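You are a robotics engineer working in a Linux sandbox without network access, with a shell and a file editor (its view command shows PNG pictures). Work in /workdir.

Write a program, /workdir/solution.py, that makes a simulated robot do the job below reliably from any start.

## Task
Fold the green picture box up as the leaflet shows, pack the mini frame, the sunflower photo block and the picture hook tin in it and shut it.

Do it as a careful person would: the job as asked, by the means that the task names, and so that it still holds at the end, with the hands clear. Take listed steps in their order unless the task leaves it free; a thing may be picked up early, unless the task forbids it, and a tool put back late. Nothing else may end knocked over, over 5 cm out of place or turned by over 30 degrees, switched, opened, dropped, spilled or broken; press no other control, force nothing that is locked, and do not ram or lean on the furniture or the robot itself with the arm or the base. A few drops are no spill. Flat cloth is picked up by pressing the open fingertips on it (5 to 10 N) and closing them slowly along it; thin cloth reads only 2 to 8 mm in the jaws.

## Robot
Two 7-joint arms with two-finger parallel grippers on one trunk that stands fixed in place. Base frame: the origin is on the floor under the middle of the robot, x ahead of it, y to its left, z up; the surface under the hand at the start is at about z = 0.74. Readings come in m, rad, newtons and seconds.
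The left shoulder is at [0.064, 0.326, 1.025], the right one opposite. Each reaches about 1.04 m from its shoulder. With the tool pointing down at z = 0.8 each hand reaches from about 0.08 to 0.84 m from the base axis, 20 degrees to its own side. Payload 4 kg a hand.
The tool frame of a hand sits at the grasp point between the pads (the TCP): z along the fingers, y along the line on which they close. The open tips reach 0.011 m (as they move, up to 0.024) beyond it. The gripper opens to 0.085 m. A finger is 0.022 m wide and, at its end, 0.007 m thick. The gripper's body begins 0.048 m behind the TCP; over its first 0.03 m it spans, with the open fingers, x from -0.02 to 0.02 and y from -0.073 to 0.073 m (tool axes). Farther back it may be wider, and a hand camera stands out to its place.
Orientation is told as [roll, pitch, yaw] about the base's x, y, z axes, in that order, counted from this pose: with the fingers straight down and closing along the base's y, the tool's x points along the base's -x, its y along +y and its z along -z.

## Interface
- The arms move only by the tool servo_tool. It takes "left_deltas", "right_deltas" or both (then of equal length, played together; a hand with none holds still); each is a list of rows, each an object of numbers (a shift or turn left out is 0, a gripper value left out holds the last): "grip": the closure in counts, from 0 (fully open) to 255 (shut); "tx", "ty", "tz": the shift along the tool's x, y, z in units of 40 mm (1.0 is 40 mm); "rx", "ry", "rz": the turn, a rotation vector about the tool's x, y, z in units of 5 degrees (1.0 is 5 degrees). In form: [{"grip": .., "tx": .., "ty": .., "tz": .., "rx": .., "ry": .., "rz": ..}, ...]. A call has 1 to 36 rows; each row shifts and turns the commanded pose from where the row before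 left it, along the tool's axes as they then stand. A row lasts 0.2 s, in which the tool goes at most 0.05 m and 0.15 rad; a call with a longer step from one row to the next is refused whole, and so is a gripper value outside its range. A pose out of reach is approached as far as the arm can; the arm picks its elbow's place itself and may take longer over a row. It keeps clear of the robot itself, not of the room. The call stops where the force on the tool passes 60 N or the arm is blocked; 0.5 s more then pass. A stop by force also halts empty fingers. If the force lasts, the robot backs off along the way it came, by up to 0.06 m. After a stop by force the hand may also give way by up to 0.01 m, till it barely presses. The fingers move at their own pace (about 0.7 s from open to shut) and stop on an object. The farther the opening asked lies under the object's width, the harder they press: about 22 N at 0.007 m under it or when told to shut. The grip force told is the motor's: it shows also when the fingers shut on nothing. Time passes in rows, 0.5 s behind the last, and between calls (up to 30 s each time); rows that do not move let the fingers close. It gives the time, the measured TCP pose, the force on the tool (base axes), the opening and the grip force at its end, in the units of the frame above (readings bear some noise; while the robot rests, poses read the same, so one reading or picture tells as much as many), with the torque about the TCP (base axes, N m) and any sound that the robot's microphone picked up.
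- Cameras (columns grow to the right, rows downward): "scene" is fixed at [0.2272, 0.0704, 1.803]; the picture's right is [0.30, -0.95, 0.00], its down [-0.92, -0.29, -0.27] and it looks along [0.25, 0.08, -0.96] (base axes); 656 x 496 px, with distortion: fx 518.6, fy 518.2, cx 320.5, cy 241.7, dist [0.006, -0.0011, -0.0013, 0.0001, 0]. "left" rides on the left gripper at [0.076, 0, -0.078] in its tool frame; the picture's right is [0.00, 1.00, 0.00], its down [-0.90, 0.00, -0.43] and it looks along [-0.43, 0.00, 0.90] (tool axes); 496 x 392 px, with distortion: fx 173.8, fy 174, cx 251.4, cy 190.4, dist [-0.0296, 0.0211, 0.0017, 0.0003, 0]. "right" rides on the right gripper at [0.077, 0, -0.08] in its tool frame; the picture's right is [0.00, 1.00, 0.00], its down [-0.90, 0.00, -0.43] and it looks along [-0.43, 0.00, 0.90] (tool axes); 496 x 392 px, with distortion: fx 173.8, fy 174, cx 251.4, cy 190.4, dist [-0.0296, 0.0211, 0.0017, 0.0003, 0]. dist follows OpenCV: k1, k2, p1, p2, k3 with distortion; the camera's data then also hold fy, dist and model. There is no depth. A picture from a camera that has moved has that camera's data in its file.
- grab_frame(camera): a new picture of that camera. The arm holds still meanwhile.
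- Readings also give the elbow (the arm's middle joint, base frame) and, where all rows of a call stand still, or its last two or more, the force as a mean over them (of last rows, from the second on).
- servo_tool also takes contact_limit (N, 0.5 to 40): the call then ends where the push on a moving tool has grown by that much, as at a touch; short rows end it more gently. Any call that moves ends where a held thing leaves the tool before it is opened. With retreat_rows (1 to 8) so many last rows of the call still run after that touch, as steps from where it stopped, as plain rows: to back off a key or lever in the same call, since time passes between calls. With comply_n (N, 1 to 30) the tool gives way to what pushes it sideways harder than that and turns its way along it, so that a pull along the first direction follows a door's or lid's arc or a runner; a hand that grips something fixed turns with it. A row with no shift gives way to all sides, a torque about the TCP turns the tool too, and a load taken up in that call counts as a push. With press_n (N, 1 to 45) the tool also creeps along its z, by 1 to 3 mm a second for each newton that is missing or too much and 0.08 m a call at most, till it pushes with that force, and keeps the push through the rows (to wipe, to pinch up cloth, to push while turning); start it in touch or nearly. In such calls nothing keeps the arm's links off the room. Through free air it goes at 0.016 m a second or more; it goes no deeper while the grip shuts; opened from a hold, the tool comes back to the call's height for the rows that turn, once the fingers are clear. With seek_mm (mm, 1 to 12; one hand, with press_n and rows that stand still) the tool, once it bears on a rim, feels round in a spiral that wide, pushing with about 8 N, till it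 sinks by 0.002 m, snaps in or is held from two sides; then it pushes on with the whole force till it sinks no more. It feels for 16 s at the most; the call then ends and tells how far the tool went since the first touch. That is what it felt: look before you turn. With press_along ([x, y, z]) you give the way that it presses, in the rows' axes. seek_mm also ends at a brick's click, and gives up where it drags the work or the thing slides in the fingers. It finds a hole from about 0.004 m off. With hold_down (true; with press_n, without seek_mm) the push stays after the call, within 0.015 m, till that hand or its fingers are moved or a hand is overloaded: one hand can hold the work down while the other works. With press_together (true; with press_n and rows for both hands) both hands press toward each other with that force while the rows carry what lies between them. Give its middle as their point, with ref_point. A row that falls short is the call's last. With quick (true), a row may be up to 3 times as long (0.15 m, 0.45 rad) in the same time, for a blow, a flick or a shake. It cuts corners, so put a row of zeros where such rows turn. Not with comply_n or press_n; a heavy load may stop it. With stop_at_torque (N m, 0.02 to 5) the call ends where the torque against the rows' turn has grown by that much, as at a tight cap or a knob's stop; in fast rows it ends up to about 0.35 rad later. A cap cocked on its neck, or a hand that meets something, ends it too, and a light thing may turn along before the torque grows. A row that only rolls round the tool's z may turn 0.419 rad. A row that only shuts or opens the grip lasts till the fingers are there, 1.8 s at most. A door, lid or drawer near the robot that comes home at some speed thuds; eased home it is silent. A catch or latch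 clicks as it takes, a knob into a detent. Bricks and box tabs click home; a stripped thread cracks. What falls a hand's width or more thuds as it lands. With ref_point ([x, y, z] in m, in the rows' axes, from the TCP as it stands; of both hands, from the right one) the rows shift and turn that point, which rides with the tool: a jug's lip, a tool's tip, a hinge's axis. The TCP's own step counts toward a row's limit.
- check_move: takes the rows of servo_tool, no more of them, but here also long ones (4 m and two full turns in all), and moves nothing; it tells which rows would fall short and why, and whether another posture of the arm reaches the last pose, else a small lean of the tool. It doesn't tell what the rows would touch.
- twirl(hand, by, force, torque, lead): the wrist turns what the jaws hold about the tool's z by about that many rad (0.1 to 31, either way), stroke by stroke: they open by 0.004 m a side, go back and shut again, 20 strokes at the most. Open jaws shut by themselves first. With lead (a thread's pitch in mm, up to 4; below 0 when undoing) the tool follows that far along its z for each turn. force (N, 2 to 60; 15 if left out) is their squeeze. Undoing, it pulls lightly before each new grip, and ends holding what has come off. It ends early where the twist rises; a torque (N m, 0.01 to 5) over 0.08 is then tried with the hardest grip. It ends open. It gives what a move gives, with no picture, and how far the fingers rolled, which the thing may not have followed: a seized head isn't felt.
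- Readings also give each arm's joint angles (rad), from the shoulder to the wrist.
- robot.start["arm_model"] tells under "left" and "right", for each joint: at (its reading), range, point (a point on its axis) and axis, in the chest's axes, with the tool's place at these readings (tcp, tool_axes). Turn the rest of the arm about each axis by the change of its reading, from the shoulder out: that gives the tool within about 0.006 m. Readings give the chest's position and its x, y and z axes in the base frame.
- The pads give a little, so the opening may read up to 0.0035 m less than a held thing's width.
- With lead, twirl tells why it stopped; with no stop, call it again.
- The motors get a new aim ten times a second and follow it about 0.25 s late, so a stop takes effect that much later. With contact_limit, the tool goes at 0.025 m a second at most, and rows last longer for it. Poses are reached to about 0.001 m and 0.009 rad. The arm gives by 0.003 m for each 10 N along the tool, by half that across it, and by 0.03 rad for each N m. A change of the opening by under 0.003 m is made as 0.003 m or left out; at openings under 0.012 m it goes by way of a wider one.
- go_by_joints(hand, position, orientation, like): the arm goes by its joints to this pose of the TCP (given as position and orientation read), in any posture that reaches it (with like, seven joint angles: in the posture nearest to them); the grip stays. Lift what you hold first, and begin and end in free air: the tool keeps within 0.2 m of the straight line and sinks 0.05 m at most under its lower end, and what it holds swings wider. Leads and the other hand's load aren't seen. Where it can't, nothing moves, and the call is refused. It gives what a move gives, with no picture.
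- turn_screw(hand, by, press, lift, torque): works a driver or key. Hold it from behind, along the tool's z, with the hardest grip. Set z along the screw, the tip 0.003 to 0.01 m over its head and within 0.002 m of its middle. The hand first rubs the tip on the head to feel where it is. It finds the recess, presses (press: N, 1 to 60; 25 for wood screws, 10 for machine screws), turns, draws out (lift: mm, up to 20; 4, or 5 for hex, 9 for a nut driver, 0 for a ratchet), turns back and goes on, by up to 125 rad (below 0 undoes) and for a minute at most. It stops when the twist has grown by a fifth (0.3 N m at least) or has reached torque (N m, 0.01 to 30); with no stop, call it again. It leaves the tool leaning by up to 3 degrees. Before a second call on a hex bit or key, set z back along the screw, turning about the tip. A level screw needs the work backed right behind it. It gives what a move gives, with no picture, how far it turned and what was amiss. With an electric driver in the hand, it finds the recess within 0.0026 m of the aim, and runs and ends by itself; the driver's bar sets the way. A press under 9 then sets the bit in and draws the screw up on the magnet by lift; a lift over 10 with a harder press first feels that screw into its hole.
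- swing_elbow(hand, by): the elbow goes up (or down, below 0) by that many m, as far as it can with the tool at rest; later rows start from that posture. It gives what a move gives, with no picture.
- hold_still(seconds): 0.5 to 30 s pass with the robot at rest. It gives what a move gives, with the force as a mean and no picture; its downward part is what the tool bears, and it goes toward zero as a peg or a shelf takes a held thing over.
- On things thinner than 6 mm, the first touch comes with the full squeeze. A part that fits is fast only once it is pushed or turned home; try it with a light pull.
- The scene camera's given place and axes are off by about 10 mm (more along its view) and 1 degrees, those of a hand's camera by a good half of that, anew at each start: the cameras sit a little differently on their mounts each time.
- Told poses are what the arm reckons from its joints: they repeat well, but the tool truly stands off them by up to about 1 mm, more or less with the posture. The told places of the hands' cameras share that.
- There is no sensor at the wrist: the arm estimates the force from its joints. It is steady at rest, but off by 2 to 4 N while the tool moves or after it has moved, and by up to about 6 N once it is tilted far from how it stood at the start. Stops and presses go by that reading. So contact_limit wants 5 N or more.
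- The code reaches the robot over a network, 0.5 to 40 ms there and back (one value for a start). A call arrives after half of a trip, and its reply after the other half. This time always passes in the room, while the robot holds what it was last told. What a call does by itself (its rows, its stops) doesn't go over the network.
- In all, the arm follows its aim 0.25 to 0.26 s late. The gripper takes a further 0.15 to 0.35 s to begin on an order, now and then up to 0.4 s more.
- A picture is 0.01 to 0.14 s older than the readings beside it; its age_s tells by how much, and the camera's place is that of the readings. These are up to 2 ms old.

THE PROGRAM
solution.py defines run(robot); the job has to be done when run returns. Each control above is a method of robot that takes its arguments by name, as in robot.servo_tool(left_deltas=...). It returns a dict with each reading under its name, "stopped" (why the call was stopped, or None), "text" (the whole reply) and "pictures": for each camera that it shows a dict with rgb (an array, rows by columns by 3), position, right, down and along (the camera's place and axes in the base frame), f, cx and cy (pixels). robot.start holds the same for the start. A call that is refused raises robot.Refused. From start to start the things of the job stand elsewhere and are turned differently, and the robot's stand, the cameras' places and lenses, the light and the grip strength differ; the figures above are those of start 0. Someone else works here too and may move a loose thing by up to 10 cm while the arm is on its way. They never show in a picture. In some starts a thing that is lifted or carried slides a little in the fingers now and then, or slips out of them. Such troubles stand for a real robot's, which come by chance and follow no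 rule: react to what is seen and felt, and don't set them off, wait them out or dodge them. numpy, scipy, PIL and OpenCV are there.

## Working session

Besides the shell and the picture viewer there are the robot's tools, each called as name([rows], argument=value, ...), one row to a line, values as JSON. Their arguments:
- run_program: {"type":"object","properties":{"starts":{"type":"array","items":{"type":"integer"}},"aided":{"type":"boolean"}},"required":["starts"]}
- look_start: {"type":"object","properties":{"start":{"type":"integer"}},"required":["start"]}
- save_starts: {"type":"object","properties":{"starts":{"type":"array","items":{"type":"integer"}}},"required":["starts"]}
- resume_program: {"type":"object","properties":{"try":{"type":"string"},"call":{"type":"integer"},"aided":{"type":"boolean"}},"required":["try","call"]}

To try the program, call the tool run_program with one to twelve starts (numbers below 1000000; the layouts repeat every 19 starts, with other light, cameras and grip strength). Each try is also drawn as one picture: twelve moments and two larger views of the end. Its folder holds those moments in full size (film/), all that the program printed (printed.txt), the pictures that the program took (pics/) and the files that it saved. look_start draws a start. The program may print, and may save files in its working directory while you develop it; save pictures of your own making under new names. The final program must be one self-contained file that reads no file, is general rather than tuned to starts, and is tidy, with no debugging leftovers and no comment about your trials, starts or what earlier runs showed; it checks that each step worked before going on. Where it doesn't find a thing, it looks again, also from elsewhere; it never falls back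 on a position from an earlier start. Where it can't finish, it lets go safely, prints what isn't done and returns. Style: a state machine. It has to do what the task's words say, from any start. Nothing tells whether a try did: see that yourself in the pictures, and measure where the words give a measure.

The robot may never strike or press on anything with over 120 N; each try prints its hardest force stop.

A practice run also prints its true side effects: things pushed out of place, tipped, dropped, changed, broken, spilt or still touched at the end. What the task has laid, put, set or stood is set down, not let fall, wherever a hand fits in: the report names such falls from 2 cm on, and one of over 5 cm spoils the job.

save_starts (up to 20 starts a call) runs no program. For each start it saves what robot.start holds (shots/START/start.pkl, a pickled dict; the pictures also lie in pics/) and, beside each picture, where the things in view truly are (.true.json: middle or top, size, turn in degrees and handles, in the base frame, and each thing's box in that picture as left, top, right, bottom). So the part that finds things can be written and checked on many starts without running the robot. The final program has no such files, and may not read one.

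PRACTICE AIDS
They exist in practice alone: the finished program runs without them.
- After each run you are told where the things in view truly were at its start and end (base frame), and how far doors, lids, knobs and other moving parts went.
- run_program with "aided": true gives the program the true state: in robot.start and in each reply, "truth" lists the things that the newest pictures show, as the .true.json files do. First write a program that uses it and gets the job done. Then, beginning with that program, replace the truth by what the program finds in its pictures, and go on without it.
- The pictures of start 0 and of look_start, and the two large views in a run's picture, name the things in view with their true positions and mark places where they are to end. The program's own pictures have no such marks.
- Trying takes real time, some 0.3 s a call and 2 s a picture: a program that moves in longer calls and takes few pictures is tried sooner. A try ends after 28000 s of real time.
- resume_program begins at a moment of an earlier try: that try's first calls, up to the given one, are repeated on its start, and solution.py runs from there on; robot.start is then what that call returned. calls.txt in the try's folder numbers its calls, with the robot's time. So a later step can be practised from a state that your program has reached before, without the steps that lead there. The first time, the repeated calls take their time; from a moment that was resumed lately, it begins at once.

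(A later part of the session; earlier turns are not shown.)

run_program(starts=[2,3,4,5,9,13,15,17], aided=true)

```text
start 2: the program ran to its end; ended at 874 s after 362 calls; force stops 0; side effects: none; picture: runs/056_start2/film.png
truly, at the start (base frame, m): green picture box middle [0.461, 0.18, 0.741], turned 14.0 degrees; mini frame middle [0.658, -0.119, 0.748], turned 80.0 degrees; green picture box inside top [0.461, 0.182, 0.743], turned 14.0 degrees; sunflower photo block middle [0.352, -0.155, 0.748], turned -65.0 degrees; picture hook tin middle [0.366, -0.056, 0.748], turned -59.0 degrees; green picture box right side middle [0.581, 0.21, 0.741], turned to 0.0 degrees (shut 90.0, open 0.0); green picture box back wall middle [0.43, 0.304, 0.741], turned to -0.0 degrees (shut 90.0, open 0.0); green picture box right back ear middle [0.55, 0.334, 0.741], turned to 0.0 degrees (shut 90.0, open 0.0); mantel clock middle [0.65, -0.395, 0.809], turned -90.0 degrees; green picture box front wall middle [0.493, 0.056, 0.741], turned to -0.0 degrees (shut 90.0, open 0.0); green picture box right front ear middle [0.612, 0.086, 0.741], turned to -0.0 degrees (shut 90.0, open 0.0); green picture box inner wall middle [0.507, -0.002, 0.741], turned to -0.0 degrees (shut 90.0, open 0.0); green picture box left side middle [0.342, 0.15, 0.741], turned to 0.0 degrees (shut 90.0, open 0.0); winding key middle [0.7, -0.395, 0.818], turned to 0.0 degrees (shut 0.0, open 360.0); green picture box wall top middle [0.5, 0.027, 0.741], turned to -0.0 degrees (shut 90.0, open 0.0); green picture box left back ear middle [0.311, 0.274, 0.741], turned to 0.0 degrees (shut 90.0, open 0.0)
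truly, at the end (base frame, m): green picture box middle [0.477, 0.161, 0.741], turned 1.0 degrees; mini frame middle [0.658, -0.119, 0.748], turned 80.0 degrees; green picture box inside top [0.477, 0.162, 0.743], turned 1.0 degrees; sunflower photo block middle [0.352, -0.155, 0.748], turned -65.0 degrees; picture hook tin middle [0.366, -0.056, 0.748], turned -59.0 degrees; green picture box wall top middle [0.479, 0.062, 0.795], turned to 77.2 degrees (shut 90.0, open 0.0); green picture box inner wall middle [0.479, 0.066, 0.77], turned to 101.9 degrees (shut 90.0, open 0.0); green picture box front wall middle [0.479, 0.059, 0.768], turned to 89.6 degrees (shut 90.0, open 0.0); green picture box right side middle [0.575, 0.162, 0.768], turned to 88.6 degrees (shut 90.0, open 0.0); green picture box left side middle [0.38, 0.159, 0.768], turned to 88.6 degrees (shut 90.0, open 0.0); green picture box right back ear middle [0.544, 0.26, 0.769], turned to 89.8 degrees (shut 90.0, open 0.0); green picture box left back ear middle [0.408, 0.257, 0.769], turned to 92.8 degrees (shut 90.0, open 0.0); green picture box back wall middle [0.476, 0.285, 0.755], turned to 31.5 degrees (shut 90.0, open 0.0); green picture box lid flap middle [0.473, 0.463, 0.918], turned to -0.8 degrees (shut 90.0, open 0.0); green picture box lid middle [0.474, 0.377, 0.836], turned to 12.3 degrees (shut 90.0, open 0.0); green picture box left lid wing middle [0.383, 0.364, 0.854], turned to 92.0 degrees (shut 90.0, open 0.0)
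truly, parts that move: green picture box right side turns from 90 (shut) to 0 (open) degrees: 0 at the start, 0 to 146.2 on the way, 88.6 at the end; green picture box back wall turns from 90 (shut) to 0 (open) degrees: -0 at the start, -0.8 to 82.9 on the way, 31.5 at the end; green picture box right back ear turns from 90 (shut) to 0 (open) degrees: 0 at the start, -27.5 to 153.9 on the way, 89.8 at the end; green picture box front wall turns from 90 (shut) to 0 (open) degrees: -0 at the start, -0 to 92.9 on the way, 89.6 at the end; green picture box right front ear turns from 90 (shut) to 0 (open) degrees: -0 at the start, -27.6 to 140.9 on the way, 89.6 at the end; green picture box inner wall turns from 90 (shut) to 0 (open) degrees: -0 at the start, -0 to 122.4 on the way, 101.9 at the end; green picture box left side turns from 90 (shut) to 0 (open) degrees: 0 at the start, 0 to 145.7 on the way, 88.6 at the end; winding key turns from 0 (shut) to 360 (open) degrees: 0 at the start, 0 to 0 on the way, 0 at the end
Could not fold the far wing in: the far wing stands at 60 degrees only
Could not fold the far wing in: the far wing stands at 62 degrees only
Could not fold the far wing in: the far wing stands at 62 degrees only
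Not done: fold the far wing in; fold the flap in; find the things to pack; pick them up; lay them in the box; make room for shutting the box; shut the lid.
Not packed: mini frame, sunflower photo block, picture hook tin.
final Ns=89 Fs=89 NF=90 FF=90 NB=93 FB=90 fw=90 wt=77 iw=102 bw=32 lid=12 Nw=92 Fw=73 fl=-1

start 3: the program ran to its end; ended at 723 s after 322 calls; force stops 0; side effects: none; picture: runs/056_start3/film.png
truly, at the start (base frame, m): green picture box middle [0.533, 0.106, 0.741], turned 3.0 degrees; mini frame middle [0.491, -0.18, 0.748], turned -103.0 degrees; green picture box inside top [0.533, 0.108, 0.743], turned 3.0 degrees; sunflower photo block middle [0.765, -0.099, 0.748], turned -86.0 degrees; picture hook tin middle [0.789, -0.248, 0.748], turned -133.0 degrees; green picture box inner wall middle [0.542, -0.081, 0.741], turned to 0.0 degrees (shut 90.0, open 0.0); green picture box back wall middle [0.527, 0.234, 0.741], turned to -0.0 degrees (shut 90.0, open 0.0); green picture box wall top middle [0.541, -0.052, 0.741], turned to -0.0 degrees (shut 90.0, open 0.0); green picture box left back ear middle [0.404, 0.227, 0.741], turned to 0.0 degrees (shut 90.0, open 0.0); green picture box front wall middle [0.54, -0.022, 0.741], turned to -0.0 degrees (shut 90.0, open 0.0); green picture box left front ear middle [0.417, -0.027, 0.741], turned to -0.0 degrees (shut 90.0, open 0.0); green picture box lid middle [0.521, 0.357, 0.741], turned to 0.0 degrees (shut 90.0, open 0.0); green picture box left side middle [0.41, 0.1, 0.741], turned to 0.0 degrees (shut 90.0, open 0.0); green picture box right back ear middle [0.65, 0.239, 0.741], turned to 0.0 degrees (shut 90.0, open 0.0); green picture box left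 lid wing middle [0.408, 0.355, 0.741], turned to 0.0 degrees (shut 90.0, open 0.0); green picture box right side middle [0.656, 0.112, 0.741], turned to 0.0 degrees (shut 90.0, open 0.0)
truly, at the end (base frame, m): green picture box middle [0.545, 0.083, 0.741], turned -12.0 degrees; green picture box wall top middle [0.524, -0.013, 0.795], turned to 84.4 degrees (shut 90.0, open 0.0); green picture box lid middle [0.547, 0.089, 0.793], turned to 91.6 degrees (shut 90.0, open 0.0); green picture box front wall middle [0.524, -0.016, 0.768], turned to 89.5 degrees (shut 90.0, open 0.0); green picture box inner wall middle [0.525, -0.009, 0.769], turned to 94.8 degrees (shut 90.0, open 0.0); green picture box lid flap middle [0.526, -0.005, 0.769], turned to 88.5 degrees (shut 90.0, open 0.0); green picture box back wall middle [0.567, 0.183, 0.768], turned to 89.4 degrees (shut 90.0, open 0.0); green picture box right lid wing middle [0.634, 0.066, 0.772], turned to 94.0 degrees (shut 90.0, open 0.0); green picture box left lid wing middle [0.457, 0.105, 0.772], turned to 92.6 degrees (shut 90.0, open 0.0); green picture box right side middle [0.64, 0.063, 0.768], turned to 89.3 degrees (shut 90.0, open 0.0); green picture box left side middle [0.451, 0.104, 0.768], turned to 89.4 degrees (shut 90.0, open 0.0); green picture box leaflet middle [0.913, 0.206, 0.873], turned -79.0 degrees
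truly, parts that move: green picture box inner wall turns from 90 (shut) to 0 (open) degrees: 0 at the start, 0 to 119.4 on the way, 94.8 at the end; green picture box back wall turns from 90 (shut) to 0 (open) degrees: -0 at the start, -0.3 to 90.5 on the way, 89.4 at the end; green picture box wall top turns from 90 (shut) to 0 (open) degrees: -0 at the start, -0 to 90.1 on the way, 84.4 at the end; green picture box left back ear turns from 90 (shut) to 0 (open) degrees: 0 at the start, -24.7 to 156.4 on the way, 90.8 at the end; green picture box front wall turns from 90 (shut) to 0 (open) degrees: -0 at the start, -0 to 92.9 on the way, 89.5 at the end; green picture box left front ear turns from 90 (shut) to 0 (open) degrees: -0 at the start, -24.8 to 145.2 on the way, 89.6 at the end; green picture box lid turns from 90 (shut) to 0 (open) degrees: 0 at the start, -0.2 to 91.6 on the way, 91.6 at the end; green picture box left side turns from 90 (shut) to 0 (open) degrees: 0 at the start, 0 to 145.2 on the way, 89.4 at the end
The box is folded, packed and shut.
final Ns=89 Fs=89 NF=90 FF=90 NB=91 FB=90 fw=90 wt=84 iw=95 bw=89 lid=92 Nw=93 Fw=94 fl=88

start 4: the program ran to its end; ended at 760 s after 332 calls; force stops 0; side effects: none; picture: runs/056_start4/film.png
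truly, at the start (base frame, m): green picture box middle [0.597, 0.294, 0.741], turned -7.0 degrees; mini frame middle [0.484, -0.004, 0.748], turned 146.0 degrees; green picture box inside top [0.597, 0.296, 0.743], turned -7.0 degrees; sunflower photo block middle [0.636, -0.077, 0.748], turned -18.0 degrees; picture hook tin middle [0.804, -0.032, 0.748], turned 157.0 degrees; green picture box left back ear middle [0.492, 0.436, 0.741], turned to 0.0 degrees (shut 90.0, open 0.0); green picture box back wall middle [0.614, 0.421, 0.741], turned to -0.0 degrees (shut 90.0, open 0.0); green picture box left side middle [0.475, 0.31, 0.741], turned to 0.0 degrees (shut 90.0, open 0.0); green picture box left lid wing middle [0.518, 0.561, 0.741], turned to 0.0 degrees (shut 90.0, open 0.0); green picture box lid middle [0.63, 0.543, 0.741], turned to 0.0 degrees (shut 90.0, open 0.0); green picture box right back ear middle [0.736, 0.404, 0.741], turned to 0.0 degrees (shut 90.0, open 0.0); green picture box right side middle [0.719, 0.278, 0.741], turned to 0.0 degrees (shut 90.0, open 0.0); green picture box left front ear middle [0.458, 0.183, 0.741], turned to -0.0 degrees (shut 90.0, open 0.0); green picture box right lid wing middle [0.742, 0.532, 0.741], turned to 0.0 degrees (shut 90.0, open 0.0); green picture box front wall middle [0.58, 0.167, 0.741], turned to -0.0 degrees (shut 90.0, open 0.0); mantel clock middle [0.7, -0.295, 0.809], turned -90.0 degrees
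truly, at the end (base frame, m): green picture box wall top middle [0.474, 0.132, 0.795], turned to 74.7 degrees (shut 90.0, open 0.0); green picture box lid middle [0.488, 0.235, 0.793], turned to 90.9 degrees (shut 90.0, open 0.0); green picture box front wall middle [0.474, 0.129, 0.768], turned to 89.7 degrees (shut 90.0, open 0.0); green picture box inner wall middle [0.475, 0.136, 0.77], turned to 104.2 degrees (shut 90.0, open 0.0); green picture box lid flap middle [0.475, 0.14, 0.77], turned to 89.2 degrees (shut 90.0, open 0.0); green picture box back wall middle [0.501, 0.331, 0.768], turned to 89.7 degrees (shut 90.0, open 0.0); green picture box right front ear middle [0.541, 0.124, 0.768], turned to 89.6 degrees (shut 90.0, open 0.0); green picture box right lid wing middle [0.577, 0.22, 0.772], turned to 93.9 degrees (shut 90.0, open 0.0); green picture box left lid wing middle [0.398, 0.244, 0.772], turned to 94.0 degrees (shut 90.0, open 0.0); green picture box right side middle [0.583, 0.217, 0.768], turned to 89.3 degrees (shut 90.0, open 0.0); green picture box left side middle [0.391, 0.243, 0.768], turned to 89.3 degrees (shut 90.0, open 0.0); green picture box leaflet middle [0.896, 0.293, 0.873], turned -96.0 degrees
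truly, parts that move: green picture box left back ear turns from 90 (shut) to 0 (open) degrees: 0 at the start, -25.6 to 154.5 on the way, 89.6 at the end; green picture box back wall turns from 90 (shut) to 0 (open) degrees: -0 at the start, -0.2 to 90.5 on the way, 89.7 at the end; green picture box left side turns from 90 (shut) to 0 (open) degrees: 0 at the start, 0 to 145.5 on the way, 89.3 at the end; green picture box left lid wing turns from 90 (shut) to 0 (open) degrees: 0 at the start, -0.4 to 158.2 on the way, 94 at the end; green picture box lid turns from 90 (shut) to 0 (open) degrees: 0 at the start, -0.2 to 90.9 on the way, 90.9 at the end; green picture box right back ear turns from 90 (shut) to 0 (open) degrees: 0 at the start, -24 to 153.6 on the way, 89.6 at the end; green picture box right side turns from 90 (shut) to 0 (open) degrees: 0 at the start, 0 to 144.9 on the way, 89.3 at the end; green picture box left front ear turns from 90 (shut) to 0 (open) degrees: -0 at the start, -25.6 to 148 on the way, 89.6 at the end
The box is folded, packed and shut.
final Ns=89 Fs=89 NF=90 FF=90 NB=90 FB=90 fw=90 wt=75 iw=104 bw=90 lid=91 Nw=94 Fw=94 fl=89

start 5: the program ran to its end; ended at 890 s after 371 calls; force stops 0; side effects: none; picture: runs/056_start5/film.png
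truly, at the start (base frame, m): green picture box middle [0.647, 0.175, 0.741], turned 17.0 degrees; mini frame middle [0.537, -0.145, 0.748], turned 138.0 degrees; green picture box inside top [0.647, 0.177, 0.743], turned 17.0 degrees; sunflower photo block middle [0.647, -0.092, 0.748], turned 87.0 degrees; picture hook tin middle [0.75, -0.118, 0.748], turned -48.0 degrees; green picture box left side middle [0.529, 0.139, 0.741], turned to 0.0 degrees (shut 90.0, open 0.0); green picture box left back ear middle [0.492, 0.261, 0.741], turned to 0.0 degrees (shut 90.0, open 0.0); green picture box back wall middle [0.609, 0.298, 0.741], turned to -0.0 degrees (shut 90.0, open 0.0); green picture box left front ear middle [0.567, 0.017, 0.741], turned to -0.0 degrees (shut 90.0, open 0.0); green picture box front wall middle [0.685, 0.053, 0.741], turned to -0.0 degrees (shut 90.0, open 0.0); green picture box left lid wing middle [0.464, 0.385, 0.741], turned to 0.0 degrees (shut 90.0, open 0.0); green picture box wall top middle [0.694, 0.024, 0.741], turned to -0.0 degrees (shut 90.0, open 0.0); green picture box lid middle [0.573, 0.415, 0.741], turned to 0.0 degrees (shut 90.0, open 0.0); green picture box right side middle [0.765, 0.212, 0.741], turned to 0.0 degrees (shut 90.0, open 0.0); green picture box inner wall middle [0.703, -0.004, 0.741], turned to 0.0 degrees (shut 90.0, open 0.0); green picture box right back ear middle [0.727, 0.334, 0.741], turned to 0.0 degrees (shut 90.0, open 0.0)
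truly, at the end (base frame, m): green picture box middle [0.55, 0.208, 0.741], turned 15.0 degrees; mini frame middle [0.537, -0.145, 0.748], turned 138.0 degrees; green picture box inside top [0.55, 0.21, 0.743], turned 15.0 degrees; sunflower photo block middle [0.647, -0.092, 0.748], turned 87.0 degrees; picture hook tin middle [0.75, -0.118, 0.748], turned -48.0 degrees; green picture box wall top middle [0.576, 0.113, 0.795], turned to 81.9 degrees (shut 90.0, open 0.0); green picture box inner wall middle [0.575, 0.117, 0.769], turned to 97.2 degrees (shut 90.0, open 0.0); green picture box right side middle [0.644, 0.234, 0.768], turned to 88.8 degrees (shut 90.0, open 0.0); green picture box front wall middle [0.577, 0.11, 0.768], turned to 89.5 degrees (shut 90.0, open 0.0); green picture box left side middle [0.456, 0.183, 0.768], turned to 88.8 degrees (shut 90.0, open 0.0); green picture box right back ear middle [0.59, 0.321, 0.769], turned to 88.9 degrees (shut 90.0, open 0.0); green picture box left back ear middle [0.459, 0.285, 0.769], turned to 90.1 degrees (shut 90.0, open 0.0); green picture box back wall middle [0.517, 0.328, 0.755], turned to 31.1 degrees (shut 90.0, open 0.0); green picture box lid flap middle [0.471, 0.499, 0.919], turned to -0.8 degrees (shut 90.0, open 0.0); green picture box lid middle [0.494, 0.417, 0.836], turned to 13.2 degrees (shut 90.0, open 0.0); green picture box left lid wing middle [0.409, 0.382, 0.854], turned to 93.5 degrees (shut 90.0, open 0.0)
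truly, parts that move: green picture box left side turns from 90 (shut) to 0 (open) degrees: 0 at the start, 0 to 146 on the way, 88.8 at the end; green picture box left back ear turns from 90 (shut) to 0 (open) degrees: 0 at the start, -27.2 to 154.1 on the way, 90.1 at the end; green picture box back wall turns from 90 (shut) to 0 (open) degrees: -0 at the start, -0.3 to 80.9 on the way, 31.1 at the end; green picture box left front ear turns from 90 (shut) to 0 (open) degrees: -0 at the start, -27.2 to 146.1 on the way, 89.6 at the end; green picture box front wall turns from 90 (shut) to 0 (open) degrees: -0 at the start, -0 to 93.3 on the way, 89.5 at the end; green picture box left lid wing turns from 90 (shut) to 0 (open) degrees: 0 at the start, -0.5 to 159.8 on the way, 93.5 at the end; green picture box wall top turns from 90 (shut) to 0 (open) degrees: -0 at the start, -0 to 86.1 on the way, 81.9 at the end; green picture box lid turns from 90 (shut) to 0 (open) degrees: 0 at the start, -0.2 to 80.2 on the way, 13.2 at the end
Could not fold the near side up: stopped in row 3 (right hand): the arm was blocked; the commanded pose is now the measured one
Could not fold the far wing in: the far wing stands at 52 degrees only
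Could not fold the far wing in: the far wing stands at 68 degrees only
Could not fold the far wing in: the far wing stands at 54 degrees only
Not done: fold the far wing in; fold the flap in; find the things to pack; pick them up; lay them in the box; make room for shutting the box; shut the lid.
Not packed: mini frame, sunflower photo block, picture hook tin.
final Ns=89 Fs=89 NF=90 FF=90 NB=90 FB=89 fw=90 wt=82 iw=97 bw=31 lid=13 Nw=94 Fw=60 fl=-1

start 9: the program ran to its end; ended at 875 s after 358 calls; force stops 0; side effects: none; picture: runs/056_start9/film.png
truly, at the start (base frame, m): green picture box middle [0.442, 0.236, 0.741], turned -18.0 degrees; mini frame middle [0.641, -0.14, 0.748], turned -137.0 degrees; green picture box inside top [0.443, 0.238, 0.743], turned -18.0 degrees; sunflower photo block middle [0.386, -0.121, 0.748], turned 110.0 degrees; picture hook tin middle [0.474, -0.119, 0.748], turned 168.0 degrees; minute hand middle [0.567, -0.354, 0.826], turned to 0.0 degrees (shut 0.0, open 360.0); mantel clock middle [0.6, -0.345, 0.809], turned -90.0 degrees; green picture box right side middle [0.559, 0.198, 0.741], turned to 0.0 degrees (shut 90.0, open 0.0); green picture box right front ear middle [0.519, 0.077, 0.741], turned to -0.0 degrees (shut 90.0, open 0.0); green picture box front wall middle [0.402, 0.115, 0.741], turned to -0.0 degrees (shut 90.0, open 0.0); green picture box leaflet middle [0.736, 0.175, 0.873], turned -86.0 degrees; green picture box right back ear middle [0.599, 0.319, 0.741], turned to 0.0 degrees (shut 90.0, open 0.0); green picture box back wall middle [0.483, 0.358, 0.741], turned to -0.0 degrees (shut 90.0, open 0.0); green picture box wall top middle [0.392, 0.086, 0.741],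 turned to -0.0 degrees (shut 90.0, open 0.0); green picture box inner wall middle [0.383, 0.059, 0.741], turned to 0.0 degrees (shut 90.0, open 0.0); green picture box left side middle [0.326, 0.275, 0.741], turned to 0.0 degrees (shut 90.0, open 0.0)
truly, at the end (base frame, m): green picture box middle [0.48, 0.195, 0.741], turned 5.0 degrees; mini frame middle [0.641, -0.14, 0.748], turned -137.0 degrees; green picture box inside top [0.48, 0.197, 0.743], turned 5.0 degrees; sunflower photo block middle [0.386, -0.121, 0.748], turned 110.0 degrees; green picture box wall top middle [0.489, 0.097, 0.795], turned to 86.4 degrees (shut 90.0, open 0.0); green picture box inner wall middle [0.489, 0.101, 0.769], turned to 92.8 degrees (shut 90.0, open 0.0); green picture box right side middle [0.577, 0.204, 0.768], turned to 89.0 degrees (shut 90.0, open 0.0); green picture box front wall middle [0.489, 0.094, 0.768], turned to 89.5 degrees (shut 90.0, open 0.0); green picture box left side middle [0.383, 0.187, 0.768], turned to 89.0 degrees (shut 90.0, open 0.0); green picture box right back ear middle [0.539, 0.299, 0.769], turned to 89.8 degrees (shut 90.0, open 0.0); green picture box left back ear middle [0.404, 0.287, 0.769], turned to 90.1 degrees (shut 90.0, open 0.0); green picture box back wall middle [0.469, 0.319, 0.755], turned to 30.4 degrees (shut 90.0, open 0.0); green picture box lid flap middle [0.453, 0.498, 0.916], turned to -0.9 degrees (shut 90.0, open 0.0); green picture box lid middle [0.461, 0.412, 0.835], turned to 12.9 degrees (shut 90.0, open 0.0); green picture box left lid wing middle [0.372, 0.392, 0.852], turned to 95.5 degrees (shut 90.0, open 0.0); green picture box right lid wing middle [0.559, 0.41, 0.852], turned to 72.6 degrees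 (shut 90.0, open 0.0)
truly, parts that move: minute hand turns from 0 (shut) to 360 (open) degrees: 0 at the start, 0 to 0 on the way, 0 at the end; green picture box right side turns from 90 (shut) to 0 (open) degrees: 0 at the start, 0 to 145.8 on the way, 89 at the end; green picture box right front ear turns from 90 (shut) to 0 (open) degrees: -0 at the start, -26.5 to 145.1 on the way, 89.6 at the end; green picture box front wall turns from 90 (shut) to 0 (open) degrees: -0 at the start, -0 to 93 on the way, 89.5 at the end; green picture box right back ear turns from 90 (shut) to 0 (open) degrees: 0 at the start, -26.4 to 153.1 on the way, 89.8 at the end; green picture box back wall turns from 90 (shut) to 0 (open) degrees: -0 at the start, -0.2 to 81 on the way, 30.4 at the end; green picture box wall top turns from 90 (shut) to 0 (open) degrees: -0 at the start, -0 to 96.9 on the way, 86.4 at the end; green picture box inner wall turns from 90 (shut) to 0 (open) degrees: 0 at the start, 0 to 109.5 on the way, 92.8 at the end
Could not fold the far wing in: the far wing stands at 58 degrees only
Could not fold the far wing in: the far wing stands at 64 degrees only
Could not fold the far wing in: the far wing stands at 72 degrees only
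Not done: fold the far wing in; fold the flap in; find the things to pack; pick them up; lay them in the box; make room for shutting the box; shut the lid.
Not packed: mini frame, sunflower photo block, picture hook tin.
final Ns=89 Fs=89 NF=90 FF=90 NB=90 FB=90 fw=90 wt=86 iw=93 bw=30 lid=13 Nw=96 Fw=73 fl=-1

start 13: the program ran to its end; ended at 745 s after 326 calls; force stops 0; side effects: none; picture: runs/056_start13/film.png
truly, at the start (base frame, m): green picture box middle [0.561, 0.14, 0.741], turned 21.0 degrees; mini frame middle [0.492, -0.173, 0.748], turned -128.0 degrees; green picture box inside top [0.56, 0.141, 0.743], turned 21.0 degrees; sunflower photo block middle [0.681, -0.121, 0.748], turned -176.0 degrees; picture hook tin middle [0.785, -0.135, 0.748], turned -40.0 degrees; green picture box left side middle [0.446, 0.096, 0.741], turned to 0.0 degrees (shut 90.0, open 0.0); green picture box back wall middle [0.515, 0.26, 0.741], turned to -0.0 degrees (shut 90.0, open 0.0); green picture box left back ear middle [0.401, 0.215, 0.741], turned to 0.0 degrees (shut 90.0, open 0.0); green picture box right side middle [0.676, 0.183, 0.741], turned to 0.0 degrees (shut 90.0, open 0.0); green picture box front wall middle [0.606, 0.02, 0.741], turned to -0.0 degrees (shut 90.0, open 0.0); green picture box right back ear middle [0.631, 0.302, 0.741], turned to 0.0 degrees (shut 90.0, open 0.0); green picture box left front ear middle [0.491, -0.023, 0.741], turned to -0.0 degrees (shut 90.0, open 0.0); green picture box wall top middle [0.617, -0.008, 0.741], turned to -0.0 degrees (shut 90.0, open 0.0); green picture box lid middle [0.472, 0.375, 0.741], turned to 0.0 degrees (shut 90.0, open 0.0); green picture box right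 front ear middle [0.721, 0.064, 0.741], turned to -0.0 degrees (shut 90.0, open 0.0); green picture box inner wall middle [0.627, -0.036, 0.741], turned to -0.0 degrees (shut 90.0, open 0.0)
truly, at the end (base frame, m): green picture box wall top middle [0.532, 0.027, 0.795], turned to 82.4 degrees (shut 90.0, open 0.0); green picture box lid middle [0.546, 0.13, 0.795], turned to 90.7 degrees (shut 90.0, open 0.0); green picture box lid flap middle [0.533, 0.034, 0.773], turned to 89.2 degrees (shut 90.0, open 0.0); green picture box front wall middle [0.531, 0.023, 0.768], turned to 89.5 degrees (shut 90.0, open 0.0); green picture box inner wall middle [0.532, 0.03, 0.769], turned to 96.7 degrees (shut 90.0, open 0.0); green picture box back wall middle [0.56, 0.225, 0.768], turned to 89.0 degrees (shut 90.0, open 0.0); green picture box right lid wing middle [0.635, 0.114, 0.774], turned to 94.8 degrees (shut 90.0, open 0.0); green picture box left side middle [0.45, 0.138, 0.768], turned to 89.2 degrees (shut 90.0, open 0.0); green picture box right side middle [0.641, 0.111, 0.768], turned to 89.2 degrees (shut 90.0, open 0.0); green picture box leaflet middle [0.921, 0.175, 0.873], turned -75.0 degrees
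truly, parts that move: green picture box left side turns from 90 (shut) to 0 (open) degrees: 0 at the start, 0 to 145.4 on the way, 89.2 at the end; green picture box back wall turns from 90 (shut) to 0 (open) degrees: -0 at the start, -0.2 to 90.5 on the way, 89 at the end; green picture box left back ear turns from 90 (shut) to 0 (open) degrees: 0 at the start, -25.5 to 154.5 on the way, 89.5 at the end; green picture box right side turns from 90 (shut) to 0 (open) degrees: 0 at the start, 0 to 145.2 on the way, 89.2 at the end; green picture box front wall turns from 90 (shut) to 0 (open) degrees: -0 at the start, -0 to 93.2 on the way, 89.5 at the end; green picture box right back ear turns from 90 (shut) to 0 (open) degrees: 0 at the start, -24.7 to 151.6 on the way, 89.5 at the end; green picture box left front ear turns from 90 (shut) to 0 (open) degrees: -0 at the start, -25.5 to 147.7 on the way, 89.6 at the end; green picture box wall top turns from 90 (shut) to 0 (open) degrees: -0 at the start, -0 to 87.2 on the way, 82.4 at the end
The box is folded, packed and shut.
final Ns=89 Fs=89 NF=90 FF=90 NB=90 FB=90 fw=90 wt=82 iw=97 bw=89 lid=91 Nw=91 Fw=95 fl=89

start 15: the program ran to its end; ended at 888 s after 381 calls; force stops 0; side effects: none; picture: runs/056_start15/film.png
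truly, at the start (base frame, m): green picture box middle [0.53, 0.164, 0.741], turned 32.0 degrees; mini frame middle [0.499, -0.097, 0.748], turned 171.0 degrees; green picture box inside top [0.529, 0.166, 0.743], turned 32.0 degrees; sunflower photo block middle [0.733, -0.139, 0.748], turned 14.0 degrees; picture hook tin middle [0.594, -0.146, 0.748], turned -43.0 degrees; green picture box back wall middle [0.462, 0.273, 0.741], turned to -0.0 degrees (shut 90.0, open 0.0); green picture box left side middle [0.425, 0.099, 0.741], turned to 0.0 degrees (shut 90.0, open 0.0); green picture box right side middle [0.634, 0.229, 0.741], turned to 0.0 degrees (shut 90.0, open 0.0); green picture box left back ear middle [0.358, 0.207, 0.741], turned to 0.0 degrees (shut 90.0, open 0.0); green picture box right back ear middle [0.567, 0.337, 0.741], turned to 0.0 degrees (shut 90.0, open 0.0); green picture box front wall middle [0.598, 0.055, 0.741], turned to -0.0 degrees (shut 90.0, open 0.0); green picture box wall top middle [0.613, 0.03, 0.741], turned to -0.0 degrees (shut 90.0, open 0.0); green picture box lid middle [0.397, 0.377, 0.741], turned to -0.0 degrees (shut 90.0, open 0.0); green picture box left front ear middle [0.493, -0.009, 0.741], turned to -0.0 degrees (shut 90.0, open 0.0); green picture box right front ear middle [0.702, 0.121, 0.741], turned to -0.0 degrees (shut 90.0, open 0.0); green picture box inner wall middle [0.629, 0.005, 0.741], turned to -0.0 degrees (shut 90.0, open 0.0)
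truly, at the end (base frame, m): green picture box wall top middle [0.481, 0.023, 0.795], turned to 76.9 degrees (shut 90.0, open 0.0); green picture box lid middle [0.484, 0.127, 0.793], turned to 91.5 degrees (shut 90.0, open 0.0); green picture box front wall middle [0.481, 0.02, 0.768], turned to 89.6 degrees (shut 90.0, open 0.0); green picture box inner wall middle [0.482, 0.027, 0.77], turned to 102.1 degrees (shut 90.0, open 0.0); green picture box lid flap middle [0.482, 0.03, 0.77], turned to 88.6 degrees (shut 90.0, open 0.0); green picture box back wall middle [0.486, 0.223, 0.768], turned to 89.1 degrees (shut 90.0, open 0.0); green picture box right front ear middle [0.549, 0.022, 0.768], turned to 89.6 degrees (shut 90.0, open 0.0); green picture box right lid wing middle [0.574, 0.122, 0.772], turned to 94.6 degrees (shut 90.0, open 0.0); green picture box left lid wing middle [0.393, 0.126, 0.772], turned to 93.7 degrees (shut 90.0, open 0.0); green picture box right side middle [0.58, 0.119, 0.768], turned to 89.3 degrees (shut 90.0, open 0.0); green picture box left side middle [0.387, 0.123, 0.768], turned to 89.3 degrees (shut 90.0, open 0.0); green picture box leaflet middle [0.871, 0.233, 0.873], turned -96.0 degrees; mantel clock middle [0.7, -0.395, 0.809], turned -90.0 degrees
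truly, parts that move: green picture box back wall turns from 90 (shut) to 0 (open) degrees: -0 at the start, -0.6 to 90.5 on the way, 89.1 at the end; green picture box left side turns from 90 (shut) to 0 (open) degrees: 0 at the start, 0 to 145.4 on the way, 89.3 at the end; green picture box right side turns from 90 (shut) to 0 (open) degrees: 0 at the start, 0 to 145.3 on the way, 89.3 at the end; green picture box left back ear turns from 90 (shut) to 0 (open) degrees: 0 at the start, -25.3 to 153.9 on the way, 89.6 at the end; green picture box right back ear turns from 90 (shut) to 0 (open) degrees: 0 at the start, -25 to 159.4 on the way, 91.1 at the end; green picture box front wall turns from 90 (shut) to 0 (open) degrees: -0 at the start, -0 to 94.5 on the way, 89.6 at the end; green picture box wall top turns from 90 (shut) to 0 (open) degrees: -0 at the start, -0 to 82 on the way, 76.9 at the end; green picture box lid turns from 90 (shut) to 0 (open) degrees: -0 at the start, -0.2 to 91.5 on the way, 91.5 at the end
Could not lay them in the box: the sunflower photo block is not in the jaws
Could not pick them up: the sunflower photo block is not in the jaws
The box is folded, packed and shut.
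final Ns=89 Fs=89 NF=90 FF=90 NB=90 FB=91 fw=90 wt=77 iw=102 bw=89 lid=92 Nw=94 Fw=95 fl=89

start 17: the program ran to its end; ended at 743 s after 324 calls; force stops 0; side effects: none; picture: runs/056_start17/film.png
truly, at the start (base frame, m): green picture box middle [0.591, 0.112, 0.741], turned -12.0 degrees; mini frame middle [0.476, -0.184, 0.748], turned -27.0 degrees; green picture box inside top [0.592, 0.114, 0.743], turned -12.0 degrees; sunflower photo block middle [0.765, -0.069, 0.748], turned -85.0 degrees; picture hook tin middle [0.647, -0.189, 0.748], turned -167.0 degrees; green picture box left back ear middle [0.496, 0.262, 0.741], turned to 0.0 degrees (shut 90.0, open 0.0); green picture box left side middle [0.471, 0.137, 0.741], turned to 0.0 degrees (shut 90.0, open 0.0); green picture box back wall middle [0.617, 0.238, 0.741], turned to -0.0 degrees (shut 90.0, open 0.0); green picture box left lid wing middle [0.532, 0.384, 0.741], turned to 0.0 degrees (shut 90.0, open 0.0); green picture box lid middle [0.642, 0.358, 0.741], turned to 0.0 degrees (shut 90.0, open 0.0); green picture box left front ear middle [0.445, 0.012, 0.741], turned to -0.0 degrees (shut 90.0, open 0.0); green picture box inner wall middle [0.554, -0.072, 0.741], turned to 0.0 degrees (shut 90.0, open 0.0); mantel clock middle [0.7, -0.395, 0.809], turned -90.0 degrees; green picture box right back ear middle [0.737, 0.213, 0.741], turned to 0.0 degrees (shut 90.0, open 0.0); green picture box front wall middle [0.566, -0.014, 0.741], turned to -0.0 degrees (shut 90.0, open 0.0); green picture box wall top middle [0.56, -0.043, 0.741], turned to -0.0 degrees (shut 90.0, open 0.0)
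truly, at the end (base frame, m): green picture box middle [0.498, 0.123, 0.741], turned -11.0 degrees; green picture box wall top middle [0.479, 0.026, 0.795], turned to 84.0 degrees (shut 90.0, open 0.0); green picture box lid middle [0.499, 0.129, 0.793], turned to 91.9 degrees (shut 90.0, open 0.0); green picture box front wall middle [0.478, 0.023, 0.768], turned to 89.5 degrees (shut 90.0, open 0.0); green picture box inner wall middle [0.479, 0.03, 0.769], turned to 95.2 degrees (shut 90.0, open 0.0); green picture box lid flap middle [0.48, 0.034, 0.77], turned to 88.1 degrees (shut 90.0, open 0.0); green picture box back wall middle [0.518, 0.223, 0.768], turned to 88.9 degrees (shut 90.0, open 0.0); green picture box left lid wing middle [0.41, 0.143, 0.772], turned to 95.3 degrees (shut 90.0, open 0.0); green picture box right lid wing middle [0.588, 0.108, 0.772], turned to 92.7 degrees (shut 90.0, open 0.0); green picture box left side middle [0.403, 0.142, 0.768], turned to 89.3 degrees (shut 90.0, open 0.0); green picture box right side middle [0.593, 0.104, 0.768], turned to 89.3 degrees (shut 90.0, open 0.0)
truly, parts that move: green picture box left back ear turns from 90 (shut) to 0 (open) degrees: 0 at the start, -27.2 to 155.3 on the way, 89.5 at the end; green picture box left side turns from 90 (shut) to 0 (open) degrees: 0 at the start, 0 to 146 on the way, 89.3 at the end; green picture box back wall turns from 90 (shut) to 0 (open) degrees: -0 at the start, -0.2 to 90.1 on the way, 88.9 at the end; green picture box left lid wing turns from 90 (shut) to 0 (open) degrees: 0 at the start, -0.6 to 161.3 on the way, 95.3 at the end; green picture box lid turns from 90 (shut) to 0 (open) degrees: 0 at the start, -0.2 to 91.9 on the way, 91.9 at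 the end; green picture box left front ear turns from 90 (shut) to 0 (open) degrees: -0 at the start, -27.2 to 146.9 on the way, 89.6 at the end; green picture box inner wall turns from 90 (shut) to 0 (open) degrees: 0 at the start, 0 to 118.6 on the way, 95.2 at the end; green picture box right back ear turns from 90 (shut) to 0 (open) degrees: 0 at the start, -25.2 to 154.2 on the way, 89.5 at the end
The box is folded, packed and shut.
final Ns=89 Fs=89 NF=90 FF=90 NB=90 FB=90 fw=90 wt=84 iw=95 bw=89 lid=92 Nw=95 Fw=93 fl=88
```

```bash
cd /workdir; for r in 054_start0 054_start9 056_start4 056_start15 056_start9; do echo $r; awk '/clamp_front/{n++} n>=6{p=1} /== PLACE_TRAY/{p=0;exit} p' runs/$r/trace.txt | grep -v "stops so far\|stand_by" | sed 's/box=[^ ]* //' | cut -c1-150; done
```

```text
054_start0
134 334s clamp_front:947 wt=85 iw=79 |r 25.5,-94.0,18.5 F1,-0,0 g19.1
   >> stopped in row 3 (right hand): the held thing left the tool; the commanded pose is now the measured one  [0.691, 1.115, -0.11, 0.852, 0.098, 1.1
135 335s clamp_front:947 wt=84 iw=82 |r 25.5,-94.3,18.5 F-2,-8,5 g18.3
136 338s clamp_front:949 fw=90 wt=71 iw=109 |r 25.4,-98.7,20.1 F0,-1,-0 g9.4
137 339s release:844  |l -2.4,39.6,7.0 F4,-2,-9 g87.0
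138 341s release:844  |l -2.2,38.6,94.2 F1,-1,-1 g85.0
139 344s press_tabs_home:958  |l -56.6,-99.9,64.2 F1,-1,-2 g0.0
140 346s press_tabs_home:960 wt=81 iw=100 |l -59.2,-100.0,58.3 F-4,4,-35 g0.0
   >> heard: click, click  
141 348s press_tabs_home:961 wt=92 iw=87 |r 25.5,-99.9,21.1 F0,-2,-0 g14.4
142 349s press_tabs_home:962 Ns=90 Fs=90 |l -59.3,-100.2,57.2 F3,0,-15 g0.0
143 351s press_tabs_home:963 wt=93 |r 26.0,-99.4,20.5 F-1,-1,-0 g9.7
144 354s press_tabs_home:966  |l -30.4,27.8,113.6 F2,1,-2 g85.0
145 356s press_tabs_home:967 wt=91 |r 25.3,-99.5,21.3 F-1,-1,-1 g30.4
054_start9
140 346s clamp_front:947 wt=84 iw=82 |r 25.0,-94.3,18.8 F0,1,1 g18.5
   >> stopped in row 3 (right hand): the held thing left the tool; the commanded pose is now the measured one  [0.63, 0.864, -0.271, 1.468, 0.251, 0.8
141 347s clamp_front:947 Ns=89 Fs=89 wt=80 iw=88 |r 25.0,-95.0,19.0 F-0,-4,4 g17.2
142 350s clamp_front:949 fw=90 wt=71 iw=109 |r 24.8,-98.5,20.1 F-3,1,-2 g9.2
143 352s release:844  |l -3.7,40.0,6.5 F4,-0,-21 g87.1
144 353s release:844  |l -4.3,39.1,68.4 F2,2,-0 g85.1
   >> stopped in row 4 (left hand): the held thing left the tool; the commanded pose is now the measured one [-0.656, 0.787, -0.843, 2.119, 0.089, 0.4
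145 354s release:844  |l -4.7,40.2,97.1 F2,1,-0 g85.1
146 356s press_tabs_home:958  |l -59.8,-98.3,66.4 F2,0,-0 g0.0
147 358s press_tabs_home:960  |l -63.5,-96.1,57.4 F-2,4,-25 g0.0
148 360s press_tabs_home:961 wt=89 iw=90 |r 24.1,-97.9,20.1 F-2,1,-1 g14.1
   >> heard: click, click  
149 361s press_tabs_home:962  |l -63.8,-95.7,55.8 F3,-0,-9 g0.0
150 363s press_tabs_home:963  |r 24.4,-98.1,20.1 F-2,2,-3 g9.7
151 366s press_tabs_home:966 iw=91 |l -31.4,29.6,115.8 F2,0,-2 g85.1
152 368s press_tabs_home:967  |r 23.3,-98.0,20.9 F-1,1,-1 g30.4
056_start4
140 352s clamp_front:977 iw=105 |r 23.4,-91.4,21.7 F1,-1,-3 g22.8
141 354s clamp_front:978 Ns=88 Fs=88 fw=90 wt=60 iw=120 |r 23.1,-97.4,19.8 F4,0,1 g9.1
142 356s release:874  |l -3.3,42.1,6.2 F4,-2,-11 g86.8
143 357s release:874  |l -3.9,40.5,69.6 F2,-1,2 g85.1
   >> stopped in row 4 (left hand): the held thing left the tool; the commanded pose is now the measured one [-0.642, 0.869, -0.574, 1.635, -0.054, 0.
144 358s release:874  |l -2.8,41.2,96.2 F2,-1,2 g85.1
145 360s press_tabs_home:989  |l -60.8,-98.3,65.7 F2,-1,-0 g0.0
146 362s press_tabs_home:991  |l -63.9,-98.9,59.0 F-2,0,-23 g0.0
147 364s press_tabs_home:992 wt=69 iw=106 |r 23.0,-97.1,19.8 F1,-1,0 g14.8
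148 366s press_tabs_home:993 fw=90 |l -64.2,-98.1,58.2 F3,0,-13 g0.0
149 368s press_tabs_home:994 iw=110 |r 22.2,-98.0,19.6 F0,3,1 g9.1
150 369s press_tabs_home:991  |l -63.9,-97.5,57.8 F-2,0,-20 g0.0
151 371s press_tabs_home:992 wt=80 iw=99 |r 23.1,-97.7,19.8 F1,-0,2 g14.1
   >> heard: click, click  
152 372s press_tabs_home:993  |l -64.0,-97.8,57.2 F3,-3,-10 g0.0
153 374s press_tabs_home:994 iw=100 |r 23.1,-97.9,19.7 F1,-0,2 g9.7
154 376s press_tabs_home:997  |l -33.0,30.7,114.9 F2,-1,0 g85.1
155 378s press_tabs_home:998 wt=78 |r 22.8,-97.8,20.6 F1,1,2 g30.4
160 LOC 0.4996,0.2809,-13.5 err 0.4,1.0,0.2 fw=90/90 wt=90/78 iw=90/101
056_start15
159 392s clamp_front:978 Fs=86 wt=42 iw=112 |r 25.4,-93.6,31.3 F-1,-2,-14 g20.5
160 395s clamp_front:980 Ns=88 Fs=88 fw=90 wt=60 iw=119 |r 25.5,-98.3,25.5 F-1,3,-8 g9.3
161 397s release:874  |l -1.6,39.8,6.5 F2,-2,-16 g87.1
162 399s release:874  |l -1.4,40.0,68.8 F1,-2,1 g85.3
   >> stopped in row 4 (left hand): the held thing left the tool; the commanded pose is now the measured one [-0.731, 0.881, -0.857, 1.89, 0.176, 0.59
163 400s release:874  |l -1.9,39.6,96.7 F0,0,1 g85.3
164 402s press_tabs_home:989  |l -56.7,-98.2,65.0 F0,-1,-0 g0.0
165 404s press_tabs_home:991  |l -60.5,-96.9,58.7 F-4,1,-31 g0.0
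166 405s press_tabs_home:992 wt=69 iw=109 |r 25.1,-98.3,25.9 F-1,-0,0 g13.9
167 407s press_tabs_home:993  |l -60.4,-96.3,57.9 F1,-3,-15 g0.0
168 408s press_tabs_home:994 wt=70 |r 24.8,-98.7,25.6 F-0,1,0 g9.3
169 410s press_tabs_home:991  |l -60.4,-95.6,57.7 F-5,0,-28 g0.0
170 412s press_tabs_home:992 Ns=89 Fs=89 wt=82 iw=98 |r 25.7,-98.6,25.7 F-1,-0,-0 g13.9
   >> heard: click, click  
171 413s press_tabs_home:993 fw=90 |l -60.7,-95.8,56.5 F1,-4,-13 g0.0
172 415s press_tabs_home:994  |r 25.4,-98.9,25.4 F-1,1,-0 g9.6
173 417s press_tabs_home:997 iw=99 |l -30.1,30.3,115.4 F-0,0,0 g85.3
174 419s press_tabs_home:998 wt=80 |r 25.5,-98.4,26.3 F-1,2,-0 g30.4
179 LOC 0.4988,0.2089,3.8 err 0.8,-0.1,0.1 fw=90/90 wt=90/80 iw=90/99
056_start9
139 344s clamp_front:977 iw=68 |r 23.5,-93.4,20.6 F0,-4,-1 g22.0
140 346s clamp_front:978 wt=80 iw=87 |r 23.3,-95.1,20.9 F0,-6,0 g16.7
141 348s clamp_front:980 fw=90 wt=71 iw=110 |r 23.7,-98.6,21.5 F1,-3,-2 g9.2
142 350s release:874  |l -0.3,40.1,7.0 F4,-4,-17 g86.5
143 352s release:874  |l -2.8,39.5,68.2 F2,1,-2 g85.1
   >> stopped in row 4 (left hand): the held thing left the tool; the commanded pose is now the measured one [-0.661, 0.853, -0.883, 1.993, 0.195, 0.5
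144 352s release:874  |l -3.2,42.1,97.3 F4,2,0 g85.1
145 355s press_tabs_home:989  |l -61.0,-97.5,65.7 F1,-1,-1 g0.0
146 357s press_tabs_home:991 FF=90 |l -64.1,-95.4,57.4 F-2,3,-25 g0.0
147 359s press_tabs_home:992 NF=90 wt=89 iw=90 |r 24.1,-98.0,21.5 F-2,-0,0 g14.1
   >> heard: click, click  
148 360s press_tabs_home:993  |l -64.3,-95.2,55.6 F3,-0,-9 g0.0
149 362s press_tabs_home:994  |r 23.7,-98.1,21.5 F-2,-0,-0 g9.7
150 364s press_tabs_home:997  |l -31.9,30.4,115.0 F1,0,0 g84.7
151 366s press_tabs_home:998 wt=88 |r 23.8,-97.8,22.3 F-1,0,-0 g30.4
156 LOC 0.4379,0.1649,-6.4 err -0.1,-0.1,-0.2 fw=84/90 wt=84/88 iw=84/91
```

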